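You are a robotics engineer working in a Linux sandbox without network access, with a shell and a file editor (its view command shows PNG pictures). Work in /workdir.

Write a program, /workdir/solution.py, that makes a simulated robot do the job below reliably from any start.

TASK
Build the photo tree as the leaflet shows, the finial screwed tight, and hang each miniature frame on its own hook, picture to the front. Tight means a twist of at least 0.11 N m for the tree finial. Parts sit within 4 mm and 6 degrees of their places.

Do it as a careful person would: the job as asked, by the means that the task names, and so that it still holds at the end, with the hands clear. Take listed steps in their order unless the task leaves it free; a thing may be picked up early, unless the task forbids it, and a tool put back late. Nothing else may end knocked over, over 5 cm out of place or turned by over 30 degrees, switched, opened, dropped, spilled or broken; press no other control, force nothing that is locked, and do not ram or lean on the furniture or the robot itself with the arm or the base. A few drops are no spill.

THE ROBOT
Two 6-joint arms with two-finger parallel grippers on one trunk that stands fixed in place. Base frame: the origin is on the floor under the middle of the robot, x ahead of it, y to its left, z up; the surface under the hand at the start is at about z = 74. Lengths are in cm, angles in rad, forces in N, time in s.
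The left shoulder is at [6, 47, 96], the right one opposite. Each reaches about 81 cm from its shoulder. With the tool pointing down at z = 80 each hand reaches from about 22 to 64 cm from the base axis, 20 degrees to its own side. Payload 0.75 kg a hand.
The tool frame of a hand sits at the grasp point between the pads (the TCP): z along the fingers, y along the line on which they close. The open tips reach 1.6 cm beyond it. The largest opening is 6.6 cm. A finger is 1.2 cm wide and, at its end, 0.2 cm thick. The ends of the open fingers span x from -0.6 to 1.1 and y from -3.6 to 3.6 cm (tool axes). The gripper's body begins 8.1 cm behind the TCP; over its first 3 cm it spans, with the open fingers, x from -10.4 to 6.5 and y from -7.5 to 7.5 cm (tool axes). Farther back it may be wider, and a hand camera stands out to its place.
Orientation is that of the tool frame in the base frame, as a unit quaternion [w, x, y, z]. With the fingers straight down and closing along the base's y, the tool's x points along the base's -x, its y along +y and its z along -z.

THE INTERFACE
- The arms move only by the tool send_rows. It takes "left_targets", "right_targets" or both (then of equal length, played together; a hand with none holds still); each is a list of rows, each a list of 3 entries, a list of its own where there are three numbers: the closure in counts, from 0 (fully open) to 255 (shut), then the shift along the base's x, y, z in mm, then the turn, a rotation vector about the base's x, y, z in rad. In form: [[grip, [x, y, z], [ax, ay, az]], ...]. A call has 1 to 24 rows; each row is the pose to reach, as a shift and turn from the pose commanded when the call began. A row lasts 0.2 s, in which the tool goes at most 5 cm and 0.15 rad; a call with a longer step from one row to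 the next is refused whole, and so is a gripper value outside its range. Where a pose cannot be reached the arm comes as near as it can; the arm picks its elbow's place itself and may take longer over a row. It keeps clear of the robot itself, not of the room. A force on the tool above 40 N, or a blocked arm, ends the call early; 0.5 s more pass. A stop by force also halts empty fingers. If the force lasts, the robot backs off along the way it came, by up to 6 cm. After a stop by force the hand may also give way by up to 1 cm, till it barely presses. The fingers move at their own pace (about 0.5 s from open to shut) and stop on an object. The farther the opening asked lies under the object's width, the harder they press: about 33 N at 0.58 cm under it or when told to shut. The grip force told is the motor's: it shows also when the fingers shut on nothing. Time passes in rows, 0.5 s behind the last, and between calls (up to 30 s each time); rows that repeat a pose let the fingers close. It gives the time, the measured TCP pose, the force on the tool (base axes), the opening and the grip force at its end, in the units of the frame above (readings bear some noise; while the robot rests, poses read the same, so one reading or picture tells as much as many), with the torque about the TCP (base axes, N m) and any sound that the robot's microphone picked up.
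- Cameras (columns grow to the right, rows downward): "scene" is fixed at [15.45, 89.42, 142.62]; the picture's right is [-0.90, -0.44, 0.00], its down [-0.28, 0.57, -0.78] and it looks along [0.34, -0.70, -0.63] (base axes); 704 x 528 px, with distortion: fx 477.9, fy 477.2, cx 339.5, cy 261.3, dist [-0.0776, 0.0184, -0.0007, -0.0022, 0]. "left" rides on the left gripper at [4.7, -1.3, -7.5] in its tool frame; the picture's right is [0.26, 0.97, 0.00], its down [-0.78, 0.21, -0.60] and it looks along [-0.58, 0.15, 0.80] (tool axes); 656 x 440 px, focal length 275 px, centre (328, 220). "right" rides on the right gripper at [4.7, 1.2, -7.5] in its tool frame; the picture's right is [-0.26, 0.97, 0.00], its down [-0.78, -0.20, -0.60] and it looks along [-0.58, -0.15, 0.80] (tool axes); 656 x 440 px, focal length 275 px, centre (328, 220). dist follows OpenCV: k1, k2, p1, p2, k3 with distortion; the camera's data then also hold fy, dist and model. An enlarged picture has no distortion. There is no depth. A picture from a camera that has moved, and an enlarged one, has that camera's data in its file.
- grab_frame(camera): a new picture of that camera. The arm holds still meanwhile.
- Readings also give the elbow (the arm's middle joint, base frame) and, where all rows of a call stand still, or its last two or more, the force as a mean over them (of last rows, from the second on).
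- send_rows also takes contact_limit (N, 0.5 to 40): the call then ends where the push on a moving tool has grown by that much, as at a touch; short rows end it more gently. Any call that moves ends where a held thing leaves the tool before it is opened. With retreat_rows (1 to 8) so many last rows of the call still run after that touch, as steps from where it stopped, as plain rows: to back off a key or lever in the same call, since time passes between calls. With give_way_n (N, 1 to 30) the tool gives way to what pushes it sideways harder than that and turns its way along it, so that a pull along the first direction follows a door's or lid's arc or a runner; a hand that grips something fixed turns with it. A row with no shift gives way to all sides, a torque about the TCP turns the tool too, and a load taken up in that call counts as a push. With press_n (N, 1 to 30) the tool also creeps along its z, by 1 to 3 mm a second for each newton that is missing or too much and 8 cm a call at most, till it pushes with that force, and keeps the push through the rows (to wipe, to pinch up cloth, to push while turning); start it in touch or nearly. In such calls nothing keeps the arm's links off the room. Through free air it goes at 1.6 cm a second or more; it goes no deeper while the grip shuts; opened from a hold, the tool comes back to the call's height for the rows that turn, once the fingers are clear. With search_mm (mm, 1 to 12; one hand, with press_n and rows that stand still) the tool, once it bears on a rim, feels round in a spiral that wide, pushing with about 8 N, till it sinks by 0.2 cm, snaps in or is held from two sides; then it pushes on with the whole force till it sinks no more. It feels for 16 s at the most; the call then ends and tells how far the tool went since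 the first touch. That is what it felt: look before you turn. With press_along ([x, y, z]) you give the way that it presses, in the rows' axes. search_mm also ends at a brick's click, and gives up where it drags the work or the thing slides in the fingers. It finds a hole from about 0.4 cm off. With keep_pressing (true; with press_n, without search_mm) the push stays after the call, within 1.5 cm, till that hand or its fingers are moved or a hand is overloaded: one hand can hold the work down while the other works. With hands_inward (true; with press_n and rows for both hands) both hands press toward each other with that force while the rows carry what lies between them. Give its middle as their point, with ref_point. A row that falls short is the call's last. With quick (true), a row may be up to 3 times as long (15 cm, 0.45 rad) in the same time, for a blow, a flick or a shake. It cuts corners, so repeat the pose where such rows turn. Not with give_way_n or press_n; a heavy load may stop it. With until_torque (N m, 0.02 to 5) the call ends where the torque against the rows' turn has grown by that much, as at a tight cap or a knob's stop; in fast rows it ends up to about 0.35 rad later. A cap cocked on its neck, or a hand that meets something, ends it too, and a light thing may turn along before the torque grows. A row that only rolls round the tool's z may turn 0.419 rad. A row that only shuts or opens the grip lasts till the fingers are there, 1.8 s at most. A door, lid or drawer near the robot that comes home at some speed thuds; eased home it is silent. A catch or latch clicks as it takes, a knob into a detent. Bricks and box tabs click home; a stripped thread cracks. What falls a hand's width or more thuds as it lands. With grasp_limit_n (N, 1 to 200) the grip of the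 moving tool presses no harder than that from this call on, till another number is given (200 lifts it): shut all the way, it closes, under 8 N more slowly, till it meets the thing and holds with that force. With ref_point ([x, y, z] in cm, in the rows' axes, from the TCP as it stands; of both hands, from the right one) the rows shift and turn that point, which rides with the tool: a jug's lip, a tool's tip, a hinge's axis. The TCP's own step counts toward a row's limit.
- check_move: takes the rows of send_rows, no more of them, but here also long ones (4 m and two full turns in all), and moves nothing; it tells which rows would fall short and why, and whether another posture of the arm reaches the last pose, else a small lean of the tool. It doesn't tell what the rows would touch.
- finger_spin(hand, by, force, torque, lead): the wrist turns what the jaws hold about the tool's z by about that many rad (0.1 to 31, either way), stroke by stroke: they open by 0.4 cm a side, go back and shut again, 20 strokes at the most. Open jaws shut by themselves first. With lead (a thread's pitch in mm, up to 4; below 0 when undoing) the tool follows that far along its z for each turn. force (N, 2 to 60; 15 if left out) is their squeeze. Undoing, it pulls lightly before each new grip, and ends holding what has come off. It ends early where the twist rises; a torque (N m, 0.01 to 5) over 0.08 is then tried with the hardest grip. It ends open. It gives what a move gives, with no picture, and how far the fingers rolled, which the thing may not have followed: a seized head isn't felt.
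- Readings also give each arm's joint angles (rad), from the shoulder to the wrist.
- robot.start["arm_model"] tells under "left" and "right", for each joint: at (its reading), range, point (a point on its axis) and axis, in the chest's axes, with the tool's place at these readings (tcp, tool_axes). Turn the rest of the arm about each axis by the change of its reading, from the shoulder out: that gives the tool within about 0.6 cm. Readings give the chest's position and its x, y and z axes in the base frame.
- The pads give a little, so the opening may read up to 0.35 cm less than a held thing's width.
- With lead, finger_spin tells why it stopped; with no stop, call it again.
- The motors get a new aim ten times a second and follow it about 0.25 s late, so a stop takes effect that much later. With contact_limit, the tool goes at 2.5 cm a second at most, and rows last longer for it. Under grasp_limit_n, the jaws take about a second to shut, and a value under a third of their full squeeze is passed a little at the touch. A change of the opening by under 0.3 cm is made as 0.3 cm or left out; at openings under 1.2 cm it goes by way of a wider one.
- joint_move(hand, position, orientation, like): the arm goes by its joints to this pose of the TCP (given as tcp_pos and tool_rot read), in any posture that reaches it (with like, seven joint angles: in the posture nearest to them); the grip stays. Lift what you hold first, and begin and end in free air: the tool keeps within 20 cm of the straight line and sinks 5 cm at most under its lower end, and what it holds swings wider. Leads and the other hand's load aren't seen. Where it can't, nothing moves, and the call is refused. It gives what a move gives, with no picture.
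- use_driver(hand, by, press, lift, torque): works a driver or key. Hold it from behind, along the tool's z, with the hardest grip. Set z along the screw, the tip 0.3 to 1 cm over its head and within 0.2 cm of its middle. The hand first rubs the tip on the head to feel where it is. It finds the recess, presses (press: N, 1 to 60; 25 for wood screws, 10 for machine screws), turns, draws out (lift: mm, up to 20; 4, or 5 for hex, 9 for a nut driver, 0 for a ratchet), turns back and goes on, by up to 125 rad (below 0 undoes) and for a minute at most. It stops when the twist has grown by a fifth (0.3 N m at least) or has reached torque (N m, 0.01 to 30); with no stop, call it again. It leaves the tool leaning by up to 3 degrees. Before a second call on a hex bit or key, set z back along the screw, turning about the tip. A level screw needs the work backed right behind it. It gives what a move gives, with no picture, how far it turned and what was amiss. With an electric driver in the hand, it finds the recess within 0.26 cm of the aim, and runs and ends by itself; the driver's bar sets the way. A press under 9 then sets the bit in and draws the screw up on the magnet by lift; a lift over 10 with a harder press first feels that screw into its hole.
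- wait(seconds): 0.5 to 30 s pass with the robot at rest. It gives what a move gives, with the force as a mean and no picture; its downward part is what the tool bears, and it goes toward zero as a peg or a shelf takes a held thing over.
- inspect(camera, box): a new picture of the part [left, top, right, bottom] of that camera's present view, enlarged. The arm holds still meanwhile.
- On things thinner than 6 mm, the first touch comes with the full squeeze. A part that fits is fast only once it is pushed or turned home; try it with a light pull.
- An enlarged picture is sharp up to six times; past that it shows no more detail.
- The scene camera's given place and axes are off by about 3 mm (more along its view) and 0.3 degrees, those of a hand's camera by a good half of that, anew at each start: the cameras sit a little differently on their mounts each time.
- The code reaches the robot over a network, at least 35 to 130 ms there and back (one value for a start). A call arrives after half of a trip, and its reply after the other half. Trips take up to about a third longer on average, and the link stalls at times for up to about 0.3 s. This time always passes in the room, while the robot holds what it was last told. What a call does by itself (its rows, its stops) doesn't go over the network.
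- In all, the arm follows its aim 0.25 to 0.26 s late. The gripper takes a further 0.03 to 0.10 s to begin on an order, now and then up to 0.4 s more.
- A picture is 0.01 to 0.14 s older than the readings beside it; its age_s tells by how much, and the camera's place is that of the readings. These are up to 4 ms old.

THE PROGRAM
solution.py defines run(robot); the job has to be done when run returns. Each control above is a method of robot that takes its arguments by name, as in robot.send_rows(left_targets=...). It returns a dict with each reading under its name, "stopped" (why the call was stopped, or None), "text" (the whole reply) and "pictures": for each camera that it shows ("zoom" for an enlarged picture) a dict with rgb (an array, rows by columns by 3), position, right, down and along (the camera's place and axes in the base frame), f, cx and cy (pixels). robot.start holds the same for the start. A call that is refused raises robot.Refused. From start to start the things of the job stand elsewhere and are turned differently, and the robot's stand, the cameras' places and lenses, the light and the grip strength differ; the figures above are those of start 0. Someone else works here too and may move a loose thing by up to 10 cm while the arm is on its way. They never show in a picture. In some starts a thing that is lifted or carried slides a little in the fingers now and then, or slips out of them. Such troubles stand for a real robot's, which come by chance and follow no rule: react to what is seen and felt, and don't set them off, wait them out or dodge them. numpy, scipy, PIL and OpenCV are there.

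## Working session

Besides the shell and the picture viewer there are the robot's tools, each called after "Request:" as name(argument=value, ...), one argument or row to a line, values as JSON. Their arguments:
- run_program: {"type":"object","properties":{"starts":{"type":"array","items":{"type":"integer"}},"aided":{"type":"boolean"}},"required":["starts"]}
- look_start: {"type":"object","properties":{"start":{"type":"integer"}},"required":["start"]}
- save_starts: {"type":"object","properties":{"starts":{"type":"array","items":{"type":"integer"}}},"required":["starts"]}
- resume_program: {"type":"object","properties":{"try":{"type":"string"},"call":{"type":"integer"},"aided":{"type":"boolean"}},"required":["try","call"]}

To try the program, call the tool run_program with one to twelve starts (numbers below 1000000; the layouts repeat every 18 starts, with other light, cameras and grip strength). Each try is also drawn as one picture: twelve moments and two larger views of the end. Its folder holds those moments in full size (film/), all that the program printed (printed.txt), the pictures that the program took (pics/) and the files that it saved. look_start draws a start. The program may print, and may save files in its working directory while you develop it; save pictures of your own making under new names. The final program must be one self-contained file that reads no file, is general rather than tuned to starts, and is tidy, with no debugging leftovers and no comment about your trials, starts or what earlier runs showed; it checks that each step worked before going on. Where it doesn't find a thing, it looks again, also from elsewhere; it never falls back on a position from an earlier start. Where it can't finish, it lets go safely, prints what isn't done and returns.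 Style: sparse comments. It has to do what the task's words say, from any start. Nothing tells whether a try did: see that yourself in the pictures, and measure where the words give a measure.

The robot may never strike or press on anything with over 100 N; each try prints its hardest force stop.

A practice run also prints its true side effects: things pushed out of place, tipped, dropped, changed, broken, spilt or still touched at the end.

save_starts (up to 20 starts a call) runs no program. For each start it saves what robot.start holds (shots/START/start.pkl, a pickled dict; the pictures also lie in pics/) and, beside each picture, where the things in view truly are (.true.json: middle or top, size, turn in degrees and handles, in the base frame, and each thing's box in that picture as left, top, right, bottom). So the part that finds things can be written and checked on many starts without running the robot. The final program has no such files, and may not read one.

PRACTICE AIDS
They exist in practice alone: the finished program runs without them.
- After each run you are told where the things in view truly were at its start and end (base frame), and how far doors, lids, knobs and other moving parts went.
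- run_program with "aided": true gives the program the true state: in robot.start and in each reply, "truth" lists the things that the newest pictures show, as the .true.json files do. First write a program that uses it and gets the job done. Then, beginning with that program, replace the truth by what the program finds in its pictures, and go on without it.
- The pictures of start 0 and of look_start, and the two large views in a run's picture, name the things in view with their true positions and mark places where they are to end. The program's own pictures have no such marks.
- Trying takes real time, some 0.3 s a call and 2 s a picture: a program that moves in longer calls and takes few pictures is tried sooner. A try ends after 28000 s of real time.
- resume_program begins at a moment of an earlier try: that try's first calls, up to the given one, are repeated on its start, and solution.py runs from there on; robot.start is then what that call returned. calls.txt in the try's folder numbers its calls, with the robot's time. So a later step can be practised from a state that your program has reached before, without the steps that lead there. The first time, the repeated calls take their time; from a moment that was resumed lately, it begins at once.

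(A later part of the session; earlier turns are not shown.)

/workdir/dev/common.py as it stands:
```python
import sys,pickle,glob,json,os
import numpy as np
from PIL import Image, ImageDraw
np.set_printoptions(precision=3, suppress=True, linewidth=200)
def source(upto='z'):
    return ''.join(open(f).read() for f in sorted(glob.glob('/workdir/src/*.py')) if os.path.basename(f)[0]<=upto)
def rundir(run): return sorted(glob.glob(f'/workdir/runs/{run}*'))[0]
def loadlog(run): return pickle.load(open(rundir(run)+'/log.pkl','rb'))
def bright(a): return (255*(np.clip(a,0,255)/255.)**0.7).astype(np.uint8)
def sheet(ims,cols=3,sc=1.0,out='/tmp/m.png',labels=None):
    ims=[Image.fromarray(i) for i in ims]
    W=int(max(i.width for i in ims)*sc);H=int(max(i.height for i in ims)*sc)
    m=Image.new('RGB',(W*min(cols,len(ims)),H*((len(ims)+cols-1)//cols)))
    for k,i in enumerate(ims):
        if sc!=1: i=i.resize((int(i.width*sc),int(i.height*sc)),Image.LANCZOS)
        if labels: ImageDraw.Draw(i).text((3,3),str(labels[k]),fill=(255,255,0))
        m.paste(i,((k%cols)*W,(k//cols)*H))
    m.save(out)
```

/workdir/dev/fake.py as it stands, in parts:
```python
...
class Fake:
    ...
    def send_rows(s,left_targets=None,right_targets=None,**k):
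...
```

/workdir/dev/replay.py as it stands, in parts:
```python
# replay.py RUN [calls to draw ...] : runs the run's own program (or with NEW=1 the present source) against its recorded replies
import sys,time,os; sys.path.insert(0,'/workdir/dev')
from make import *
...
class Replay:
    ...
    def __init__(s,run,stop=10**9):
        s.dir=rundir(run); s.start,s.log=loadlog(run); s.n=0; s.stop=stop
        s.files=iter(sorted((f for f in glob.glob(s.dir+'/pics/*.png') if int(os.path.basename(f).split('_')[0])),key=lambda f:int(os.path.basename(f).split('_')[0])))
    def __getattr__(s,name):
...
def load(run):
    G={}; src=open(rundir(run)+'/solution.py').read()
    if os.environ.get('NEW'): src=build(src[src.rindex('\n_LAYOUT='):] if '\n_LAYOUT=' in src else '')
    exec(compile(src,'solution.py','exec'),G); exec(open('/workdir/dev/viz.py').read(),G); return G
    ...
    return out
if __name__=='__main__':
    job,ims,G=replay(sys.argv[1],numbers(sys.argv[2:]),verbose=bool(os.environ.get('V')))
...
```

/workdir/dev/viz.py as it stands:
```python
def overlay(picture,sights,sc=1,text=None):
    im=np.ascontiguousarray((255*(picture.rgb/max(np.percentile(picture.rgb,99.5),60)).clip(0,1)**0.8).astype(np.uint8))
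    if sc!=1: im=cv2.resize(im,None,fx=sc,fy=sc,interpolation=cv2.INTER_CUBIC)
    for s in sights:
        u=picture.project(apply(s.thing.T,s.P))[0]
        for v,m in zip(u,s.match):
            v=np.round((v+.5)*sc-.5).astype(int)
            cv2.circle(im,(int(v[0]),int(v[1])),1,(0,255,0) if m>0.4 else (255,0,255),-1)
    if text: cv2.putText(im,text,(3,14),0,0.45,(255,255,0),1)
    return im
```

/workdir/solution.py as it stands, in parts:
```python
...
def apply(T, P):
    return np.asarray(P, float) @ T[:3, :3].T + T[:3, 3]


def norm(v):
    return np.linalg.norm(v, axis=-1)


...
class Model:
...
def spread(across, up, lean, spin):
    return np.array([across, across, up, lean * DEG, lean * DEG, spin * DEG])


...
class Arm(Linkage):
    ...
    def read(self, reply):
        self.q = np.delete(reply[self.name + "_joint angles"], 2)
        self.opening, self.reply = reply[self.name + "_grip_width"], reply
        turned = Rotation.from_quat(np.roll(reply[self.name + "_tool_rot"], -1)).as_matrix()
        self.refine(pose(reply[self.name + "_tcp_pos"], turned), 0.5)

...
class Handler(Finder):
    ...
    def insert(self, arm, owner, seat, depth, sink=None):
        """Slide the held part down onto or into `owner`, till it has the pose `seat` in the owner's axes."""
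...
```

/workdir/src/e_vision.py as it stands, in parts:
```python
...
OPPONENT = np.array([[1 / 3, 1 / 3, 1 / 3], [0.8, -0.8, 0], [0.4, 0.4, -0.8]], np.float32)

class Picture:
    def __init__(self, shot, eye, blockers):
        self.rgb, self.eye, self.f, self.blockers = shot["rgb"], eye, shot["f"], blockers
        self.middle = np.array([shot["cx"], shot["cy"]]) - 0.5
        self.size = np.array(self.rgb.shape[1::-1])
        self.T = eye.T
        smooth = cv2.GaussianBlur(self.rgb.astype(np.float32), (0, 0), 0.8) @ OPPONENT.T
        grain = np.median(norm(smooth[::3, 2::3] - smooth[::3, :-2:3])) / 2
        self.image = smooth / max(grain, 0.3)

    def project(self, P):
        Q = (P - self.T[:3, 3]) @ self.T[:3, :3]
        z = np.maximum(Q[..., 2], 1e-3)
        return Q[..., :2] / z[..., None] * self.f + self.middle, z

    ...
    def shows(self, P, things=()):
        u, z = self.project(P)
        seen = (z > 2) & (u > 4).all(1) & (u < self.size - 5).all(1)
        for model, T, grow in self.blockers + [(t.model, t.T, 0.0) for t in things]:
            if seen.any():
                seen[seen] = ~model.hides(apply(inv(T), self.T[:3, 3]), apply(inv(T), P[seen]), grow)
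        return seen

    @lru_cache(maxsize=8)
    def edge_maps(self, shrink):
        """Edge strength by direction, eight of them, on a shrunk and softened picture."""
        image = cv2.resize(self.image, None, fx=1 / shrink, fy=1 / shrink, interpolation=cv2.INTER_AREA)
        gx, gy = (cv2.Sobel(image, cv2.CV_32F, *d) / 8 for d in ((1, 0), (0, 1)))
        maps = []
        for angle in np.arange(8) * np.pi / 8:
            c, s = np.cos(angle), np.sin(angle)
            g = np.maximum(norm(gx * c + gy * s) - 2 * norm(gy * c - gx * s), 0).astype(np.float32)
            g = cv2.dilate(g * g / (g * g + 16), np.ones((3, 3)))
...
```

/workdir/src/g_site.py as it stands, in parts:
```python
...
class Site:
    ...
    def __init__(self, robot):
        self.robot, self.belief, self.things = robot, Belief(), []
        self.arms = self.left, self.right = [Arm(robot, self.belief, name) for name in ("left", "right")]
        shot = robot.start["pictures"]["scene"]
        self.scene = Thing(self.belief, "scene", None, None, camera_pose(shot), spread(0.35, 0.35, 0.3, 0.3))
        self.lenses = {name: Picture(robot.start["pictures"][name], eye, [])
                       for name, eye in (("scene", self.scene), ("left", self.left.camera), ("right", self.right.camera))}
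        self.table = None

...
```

View /tmp/m.png

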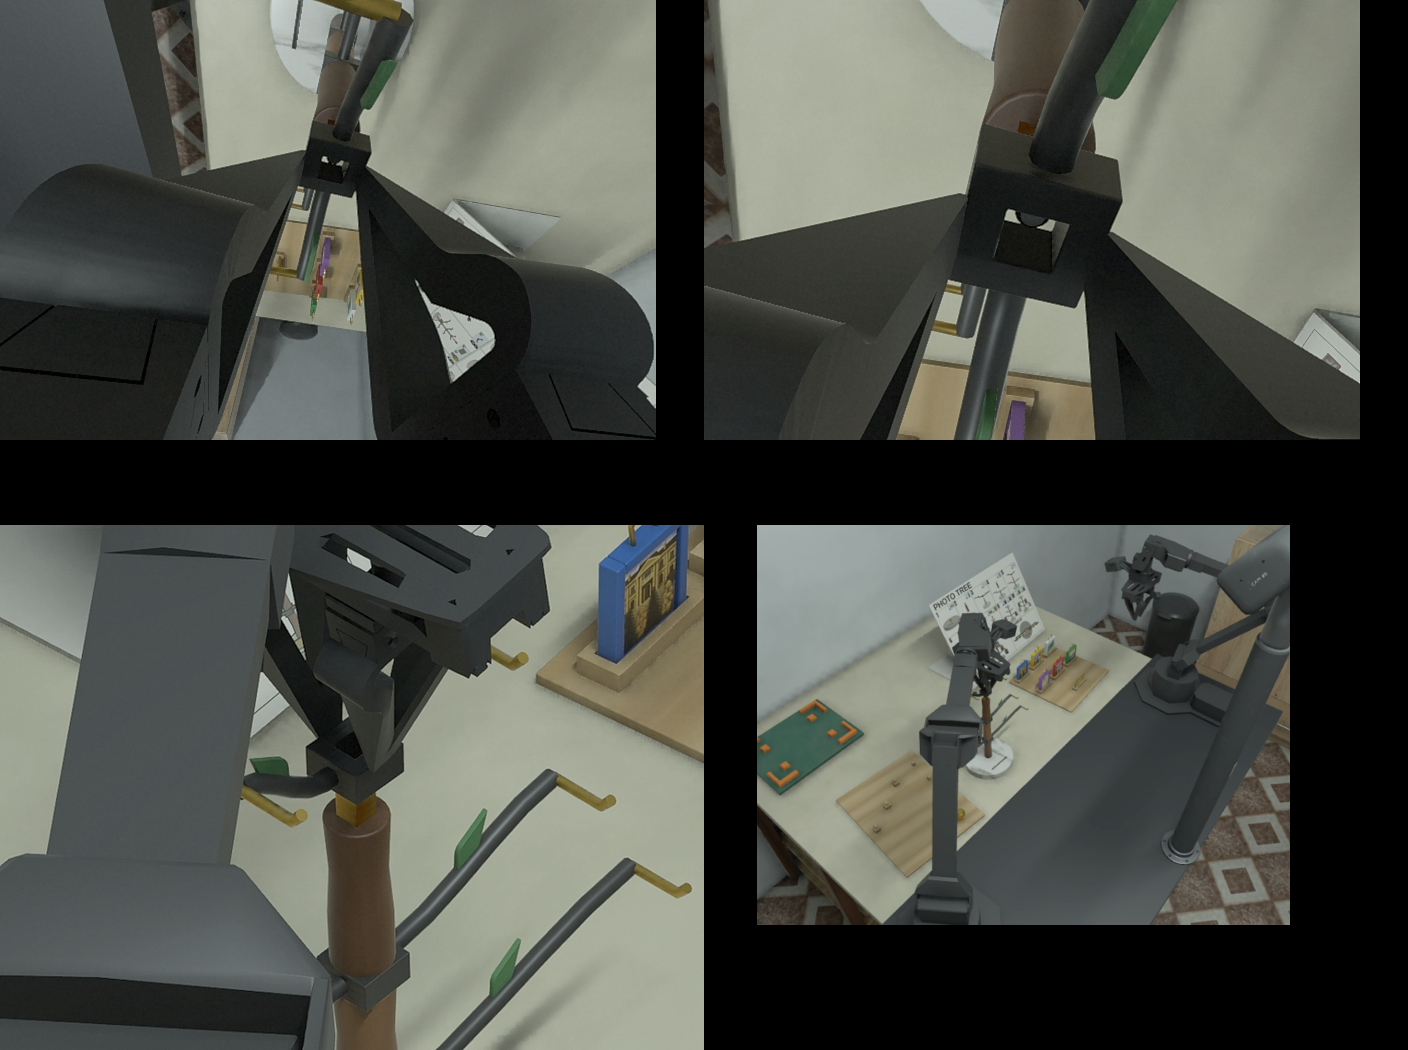

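```bash
cd /workdir; python3 - <<'E'
p='src/e_vision.py'; s=open(p).read()
a=s.index('class Picture:'); b=s.index('    def project(')
s=s[:a]+'''class Lens:
    """How a camera sees, with the models of what stands in its way."""

    def __init__(self, shot, eye, blockers=()):
        self.eye, self.T, self.f, self.blockers = eye, eye.T, shot["f"], list(blockers)
        self.middle = np.array([shot["cx"], shot["cy"]]) - 0.5
        self.size = np.array(shot["rgb"].shape[1::-1])

'''+s[b:]
s=s.replace('''    @lru_cache(maxsize=8)
    def edge_maps''','''
class Picture(Lens):
    def __init__(self, shot, eye, blockers):
        super().__init__(shot, eye, blockers)
        self.rgb = shot["rgb"]
        smooth = cv2.GaussianBlur(self.rgb.astype(np.float32), (0, 0), 0.8) @ OPPONENT.T
        grain = np.median(norm(smooth[::3, 2::3] - smooth[::3, :-2:3])) / 2
        self.image = smooth / max(grain, 0.3)

    @lru_cache(maxsize=8)
    def edge_maps''')
open(p,'w').write(s)
p='src/g_site.py'; s=open(p).read()
s=s.replace('Picture(robot.start["pictures"][name], eye, [])','Lens(robot.start["pictures"][name], eye)')
open(p,'w').write(s)
E
cat > dev/z_debug.py <<'E'


import pickle as _pk, traceback as _tb, time as _time, io as _io, zlib as _z, base64 as _b64
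_LOG, _NOTES, _FITS, _SNAPS = [], [], {}, {}
_BASE, _SNAP, _VERBOSE, _PICS = 0, None, False, [0]
def note(*a):
    s = f"[{_BASE + len(_LOG)}] " + " ".join(str(x) for x in a)
    _NOTES.append(s)
    if _VERBOSE: print(s)
def mm(d): return np.round(np.asarray(d) / spread(0.1, 0.1, 1, 1), 1)
np.set_printoptions(precision=2, suppress=True, linewidth=200)
def LAYOUT(robot): return robot.start["_layout"] if "_layout" in robot.start else _LAYOUT
def _named():
    out = {}
    for k, v in globals().items():
        if isinstance(v, Model) or (isinstance(v, type) and v.__module__ == Model.__module__): out[k] = v
        if k in ("BRANCHES", "FRAMES"): out.update({k + n: m for n, m in v.items()})
    return out
def _dump(job):
    ids = {id(v): k for k, v in _named().items()}; ids[id(job.robot)] = "robot"
    class P(_pk.Pickler):
        def persistent_id(s, o): return ids.get(id(o)) or ("none" if isinstance(o, (Model, Picture)) else None)
    for a in job.arms: a.reply = {k: v for k, v in a.reply.items() if k != "pictures"}
    f = _io.BytesIO(); P(f).dump(job); return _z.compress(f.getvalue())
def _load(data, robot):
    names = dict(_named(), robot=robot, none=None)
    class U(_pk.Unpickler):
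        def persistent_load(s, k): return names[k]
    return U(_io.BytesIO(_z.decompress(data))).load()
def snap(job, label=""):
    _SNAPS[_BASE + len(_LOG)] = _dump(job); note("SNAP", label)
class _Rec:
    def __init__(s, r): s._r = r; s.start = r.start; s.Refused = r.Refused
    def __getattr__(s, name):
        f = getattr(s._r, name)
        def call(**k):
            out = f(**k)
            d = dict(out)
            if d.get("pictures"):
                _PICS[0] += 1
                for c in d["pictures"].values(): c["call"] = _BASE + len(_LOG) + 1; c["index"] = _PICS[0]
                d["pictures"] = {n: {a: b for a, b in c.items() if a != "rgb"} for n, c in d["pictures"].items()}
            _LOG.append((name, k, d))
            return out
        return call
_fit = fit
def fit(belief, picture, *a, **k):
    S = _fit(belief, picture, *a, **k)
    _FITS[_BASE + len(_LOG)] = (_PICS[0], picture.eye.name, [(t.name, picture.project(apply(t.T, s.P))[0].astype(np.float32), s.match.astype(np.float16)) for t, s in S.items()])
    return S
def _script(job): job.build()
_run = run
def run(robot):
    t = _time.time()
    try:
        if _SNAP: _script(_load(_b64.b64decode(_SNAP), _Rec(robot)))
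        else: _run(_Rec(robot))
    except Exception:
        note(_tb.format_exc()[-1500:]); print(_tb.format_exc()[-300:])
    finally:
        _pk.dump((robot.start, _LOG), open("log.pkl", "wb"))
        _pk.dump((_BASE, _FITS, _SNAPS), open("fits.pkl", "wb"))
        open("notes.txt", "w").write("\n".join(_NOTES) + "\n")
        print("calls", len(_LOG), "wall", round(_time.time() - t), "cpu", round(_time.process_time()))
E
cat > dev/make.py <<'E'
# make.py [layout] [RUN:CALL] [extra.py]
import sys,base64; sys.path.insert(0,'/workdir/dev')
from common import *
def truth(s):
    out={}
    for k in (s,s+18):
        for f in glob.glob(f'/workdir/shots/{k}/pics/*.true.json'):
            for t in json.load(open(f))['things']: out.setdefault(t['name'],{a:t[a] for a in('centre','yaw','tilt')})
    return out
def build(extra=''):
    return source()+open('/workdir/dev/z_debug.py').read()+extra
def snapshot(spec):
    run,call=spec.split(':'); return pickle.load(open(rundir(run)+'/fits.pkl','rb'))[2][int(call)]
if __name__=='__main__':
    extra=''
    for f in sys.argv[1:]:
        if f.isdigit(): L=int(f); extra+=f'\n_LAYOUT={L}\nTRUTH={{{L}:{truth(L)!r}}}\n'
        if ':' in f: extra+=f'\n_BASE={f.split(":")[1]}\n_SNAP={base64.b64encode(snapshot(f))!r}\n'
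        if f.endswith('.py'): extra+=open(f).read()
    open('/workdir/solution.py','w').write(build(extra))
E
cat > dev/show.py <<'E'
# show.py RUN calls... : pictures of these calls with the fitted edges (env C columns, S scale, R=1 raw)
import sys; sys.path.insert(0,'/workdir/dev')
from common import *
import cv2
def numbers(args):
    out=[]
    for a in args: out+=list(range(int(a.split('-')[0]),int(a.split('-')[-1])+1))
    return out
def pictures(run):
    d=rundir(run); base,fits,_=pickle.load(open(d+'/fits.pkl','rb')); _,log=loadlog(run)
    files=sorted(glob.glob(d+'/pics/*.png'),key=lambda f:int(os.path.basename(f).split('_')[0]))
    calls=[base+i+1 for i,e in enumerate(log) if e[2].get('pictures')]
    return dict(zip(calls,files[len(files)-len(calls):])),fits
if __name__=='__main__':
    files,fits=pictures(sys.argv[1]); ims=[]
    for c in numbers(sys.argv[2:]):
        if c not in files: continue
        rgb=np.array(Image.open(files[c]).convert('RGB'))
        im=np.ascontiguousarray((255*(rgb/max(np.percentile(rgb,99.5),60)).clip(0,1)**0.7).astype(np.uint8)); text=str(c)
        if c in fits and not os.environ.get('R'):
            for name,u,m in fits[c][2]:
                text+=f' {name[:3]}{float(m.mean()):.2f}'
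                for v,k in zip(np.round(u).astype(int),m): cv2.circle(im,(int(v[0]),int(v[1])),1,(0,255,0) if k>0.4 else (255,0,255),-1)
        cv2.putText(im,text,(3,14),0,0.45,(255,255,0),1); ims.append(im)
    sheet(ims,cols=int(os.environ.get('C',2)),sc=float(os.environ.get('S',1)))
E
rm dev/replay.py; head -12 runs/015_start4/calls.txt; tail -3 runs/015_start4/calls.txt; ls runs/015_start4/pics | head -20
```

```text
1 5.3 s send_rows
2 8.6 s send_rows
3 8.7 s inspect
4 9.1 s inspect
5 9.5 s inspect
6 13.6 s send_rows
7 13.8 s grab_frame
8 14.1 s inspect
9 14.5 s grab_frame
10 18.2 s send_rows
11 18.4 s grab_frame
12 18.9 s inspect
373 542.2 s send_rows
374 544.0 s send_rows
375 545.9 s send_rows
000_left.json
000_left.png
000_right.json
000_right.png
000_scene.json
000_scene.png
004_zoom.json
004_zoom.png
005_zoom.json
005_zoom.png
006_zoom.json
006_zoom.png
009_left.json
009_left.png
010_zoom.json
010_zoom.png
011_left.json
011_left.png
013_left.json
013_left.png
```

```bash
cd /workdir; python3 - <<'E'
import sys; sys.path.insert(0,'/workdir/dev')
from common import *
st,log=loadlog('015')
ks=[log[i][1] for i in (318,319)]; print(ks)
open('solution.py','w').write(f'''
def run(robot):
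    robot.inspect(**{ks[0]!r}); robot.inspect(**{ks[1]!r})
    r=robot.send_rows(left_targets=[[150,[0,0,0],[0,0,0]]]*4); print(r['left_tcp_pos'],r['left_wrist_force'])
    robot.inspect(**{ks[0]!r}); robot.inspect(**{ks[1]!r})
''')
print(log[333][2]['left_tcp_pos'])
E
```

```text
[{'camera': 'left', 'box': [195, 67, 473, 254]}, {'camera': 'scene', 'box': [242, 181, 360, 269]}]
[35.73, 2.86, 100.2]
```

Request:
resume_program(
  try="015_start4",
  call=334,
)

```text
start 4: the program ran to its end; ended at 484 s after 5 calls; force stops 0; side effects: none; picture: runs/016_start4/film.png
truly, at the start (base frame, cm): plain trunk piece middle [49.8, 17.4, 79.1], turned -96.0 degrees; long branch middle [41.1, 36.9, 77.5], turned -6.0 degrees; plain trunk piece middle [42.8, 18.1, 79.1], turned -96.0 degrees; middle branch middle [44.5, 30.6, 77.5], turned -6.0 degrees; threaded trunk piece middle [35.8, 18.7, 78.8], turned -96.0 degrees; short branch middle [48.4, 24.1, 77.5], turned -6.0 degrees; title plate middle [33.6, -40.5, 76.0], turned -86.0 degrees; red miniature frame middle [42.1, -39.9, 78.6], turned -86.0 degrees; blue miniature frame middle [50.0, -31.0, 78.6], turned -86.0 degrees; green miniature frame middle [42.7, -48.2, 78.6], turned -86.0 degrees; yellow miniature frame middle [50.6, -39.3, 78.6], turned -86.0 degrees; white miniature frame middle [51.1, -47.6, 78.6], turned -86.0 degrees; purple miniature frame middle [41.5, -31.6, 78.6], turned -86.0 degrees; tree finial middle [27.7, 21.8, 76.1], turned 52.0 degrees; tree foot middle [45.0, -8.0, 75.8], turned -90.0 degrees; miniature board middle [41.1, -40.0, 74.8], turned -86.0 degrees
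truly, at the end (base frame, cm): plain trunk piece middle [35.4, 2.3, 88.0], turned 179.0 degrees; long branch middle [34.6, 2.3, 84.0], turned -91.0 degrees; plain trunk piece middle [35.4, 2.3, 80.5], turned 179.0 degrees; middle branch middle [34.6, 2.3, 91.5], turned -91.0 degrees; threaded trunk piece middle [35.5, 2.3, 95.2], turned -91.0 degrees; short branch middle [34.6, 2.3, 99.0], turned -91.0 degrees; title plate middle [33.6, -40.5, 76.0], turned -86.0 degrees; red miniature frame middle [42.1, -39.9, 78.6], turned -86.0 degrees; blue miniature frame middle [50.0, -31.0, 78.6], turned -86.0 degrees; green miniature frame middle [42.7, -48.2, 78.6], turned -86.0 degrees; yellow miniature frame middle [50.6, -39.3, 78.6], turned -86.0 degrees; white miniature frame middle [51.1, -47.6, 78.6], turned -86.0 degrees; purple miniature frame middle [41.5, -31.6, 78.6], turned -86.0 degrees; tree finial middle [27.7, 21.8, 76.1], turned 52.0 degrees; tree foot middle [35.4, 2.3, 75.8], turned -91.0 degrees; branch board middle [40.3, 27.9, 75.4], turned -96.0 degrees
[35.79, 3.01, 99.59] [-5.0, 6.4, -0.6]
```

```bash
cd /workdir; python3 - <<'E'
import sys; sys.path.insert(0,'/workdir/dev')
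from common import *
fs=sorted(glob.glob('runs/016_start4/pics/*.png'))[-4:]; print(fs)
sheet([bright(np.array(Image.open(f).convert('RGB'))) for f in fs],2,0.8)
E
```

```text
['runs/016_start4/pics/379_zoom.png', 'runs/016_start4/pics/380_zoom.png', 'runs/016_start4/pics/382_zoom.png', 'runs/016_start4/pics/383_zoom.png']
```

View /tmp/m.png

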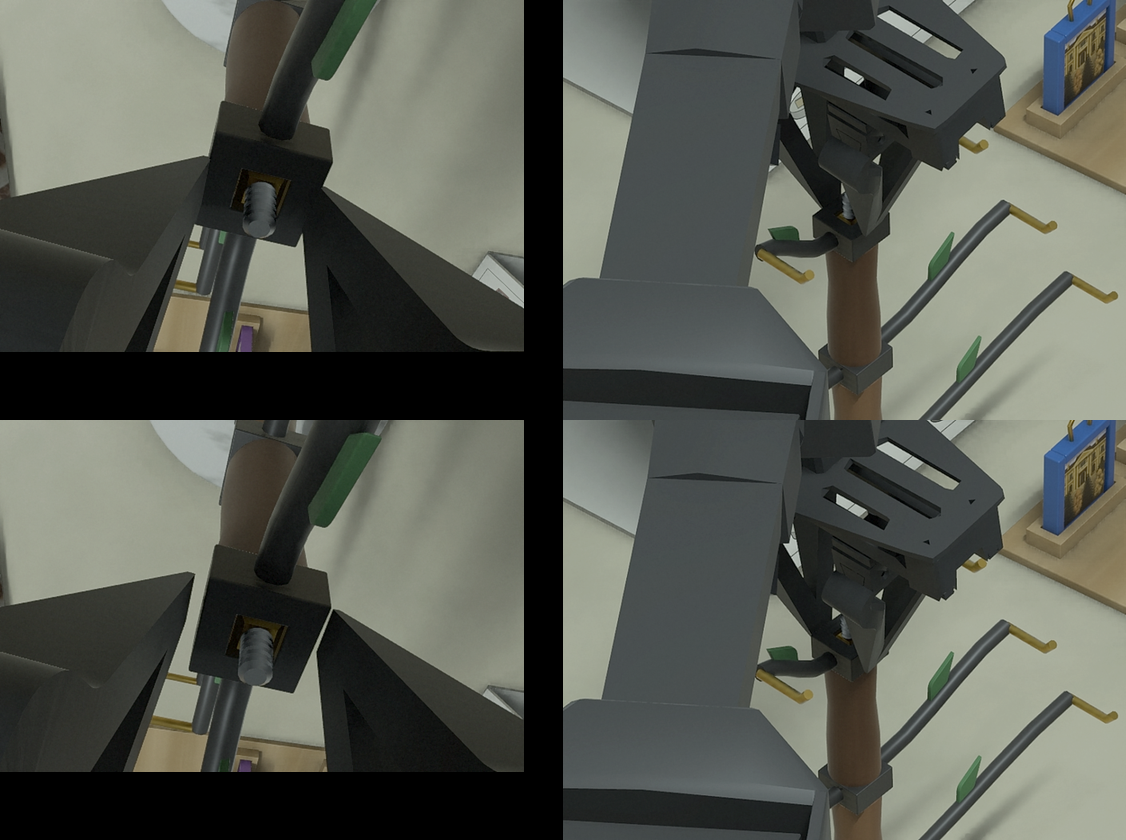

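```bash
cd /workdir; python3 - <<'E'
import sys; sys.path.insert(0,'/workdir/dev')
from common import *
st,log=loadlog('015')
for c in (139,140,230,231,275,293,294,301,309,310,311,312,313,314,315,316,317,328,329,330,331,332,333,334,335,336,337):
    d=log[c-1][2]; print(c,d['left_tcp_pos'],d['left_joint angles'],d['left_wrist_force'],d['left_grip_width'])
E
```

```text
139 [35.77, 2.59, 84.53] [0.969, 0.785, 0.0, 1.073, 0.03, 1.319, -0.642] [4.0, -7.3, 9.1] 2.13
140 [35.78, 2.6, 84.52] [0.969, 0.782, 0.0, 1.082, 0.03, 1.311, -0.644] [8.6, -14.1, 13.4] 2.13
230 [35.67, 2.99, 91.96] [0.934, 0.592, 0.0, 1.176, 0.119, 1.278, -0.703] [-5.9, 7.7, 0.8] 2.13
231 [35.83, 2.73, 91.93] [0.935, 0.592, 0.0, 1.178, 0.119, 1.26, -0.696] [4.6, -5.8, 12.4] 2.13
275 [35.81, 3.05, 99.53] [0.857, 0.405, 0.0, 1.288, 0.346, 1.168, -0.84] [2.7, -2.9, 6.0] 0.78
293 [48.77, 25.68, 77.69] [0.482, 0.625, 0.0, 1.648, -0.068, 0.745, 0.436] [-3.2, 2.3, 2.3] 2.13
294 [48.64, 25.71, 80.66] [0.482, 0.562, 0.0, 1.644, -0.059, 0.813, 0.421] [0.6, -0.1, -8.5] 2.13
301 [35.74, 2.93, 102.09] [0.929, 0.585, 0.0, 0.85, 0.129, 1.613, -0.679] [17.0, -22.3, 8.0] 2.13
309 [35.77, 2.91, 101.79] [0.927, 0.579, 0.0, 0.869, 0.133, 1.595, -0.686] [14.4, -16.8, 6.0] 2.13
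310 [35.74, 2.89, 101.3] [0.929, 0.583, 0.0, 0.881, 0.131, 1.587, -0.686] [4.3, -5.6, 6.8] 2.13
311 [35.76, 2.93, 100.98] [0.929, 0.581, 0.0, 0.892, 0.129, 1.576, -0.682] [13.9, -17.5, 6.7] 2.13
312 [35.82, 2.91, 100.48] [0.927, 0.581, 0.0, 0.911, 0.133, 1.559, -0.684] [13.6, -18.4, 6.1] 2.13
313 [35.82, 2.91, 99.87] [0.927, 0.578, 0.0, 0.935, 0.131, 1.536, -0.691] [16.3, -20.5, 5.5] 2.13
314 [35.81, 2.9, 99.86] [0.927, 0.571, 0.0, 0.951, 0.131, 1.52, -0.693] [15.5, -19.1, 7.1] 2.13
315 [35.77, 2.79, 99.82] [0.929, 0.569, 0.0, 0.953, 0.131, 1.515, -0.693] [9.6, -11.0, 16.0] 2.13
316 [35.74, 2.9, 101.71] [0.929, 0.592, 0.0, 0.85, 0.131, 1.613, -0.681] [-15.3, 19.4, -8.9] 2.13
317 [35.8, 2.88, 102.07] [0.929, 0.595, 0.0, 0.831, 0.131, 1.627, -0.681] [-14.2, 18.4, -9.3] 2.13
328 [35.75, 2.89, 101.42] [0.927, 0.585, 0.0, 0.871, 0.134, 1.593, -0.684] [16.0, -22.3, 6.8] 2.13
329 [35.84, 2.86, 101.17] [0.927, 0.581, 0.0, 0.885, 0.133, 1.578, -0.689] [14.6, -19.2, 6.7] 2.13
330 [35.76, 2.93, 100.67] [0.927, 0.578, 0.0, 0.911, 0.133, 1.56, -0.691] [16.7, -20.2, 5.2] 2.13
331 [35.78, 2.91, 100.51] [0.927, 0.576, 0.0, 0.916, 0.131, 1.552, -0.691] [5.6, -6.5, -1.9] 2.13
332 [35.77, 2.75, 100.21] [0.929, 0.576, 0.0, 0.927, 0.134, 1.539, -0.691] [0.4, -2.1, 7.2] 2.13
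333 [35.74, 2.91, 100.22] [0.927, 0.569, 0.0, 0.941, 0.136, 1.531, -0.695] [13.3, -18.8, 8.6] 2.13
334 [35.73, 2.86, 100.2] [0.929, 0.565, 0.0, 0.948, 0.134, 1.522, -0.695] [9.8, -12.4, 17.2] 2.13
335 [35.88, 2.85, 101.6] [0.929, 0.6, 0.0, 0.838, 0.127, 1.621, -0.684] [-13.9, 19.1, -9.1] 2.13
336 [35.89, 2.94, 101.96] [0.927, 0.59, 0.0, 0.846, 0.129, 1.613, -0.682] [16.2, -22.5, 8.4] 2.13
337 [35.78, 2.96, 101.99] [0.927, 0.583, 0.0, 0.855, 0.133, 1.607, -0.686] [14.7, -18.9, 5.0] 2.13
```

```bash
cd /workdir; python3 - <<'E'
import sys; sys.path.insert(0,'/workdir/dev')
from common import *
st,log=loadlog('015')
files=sorted(glob.glob('runs/015_start4/pics/*.png'))[3:]
calls=[i+1 for i,e in enumerate(log) if e[2].get('pictures')]
F=dict(zip(calls,files)); cs=[c for c in calls if c>290 and log[c-1][0]=='grab_frame']
sheet([bright(np.array(Image.open(F[c]).convert('RGB')))[60:260,250:430] for c in cs],6,1.4,labels=cs)
E
```

```text
(no output)
```

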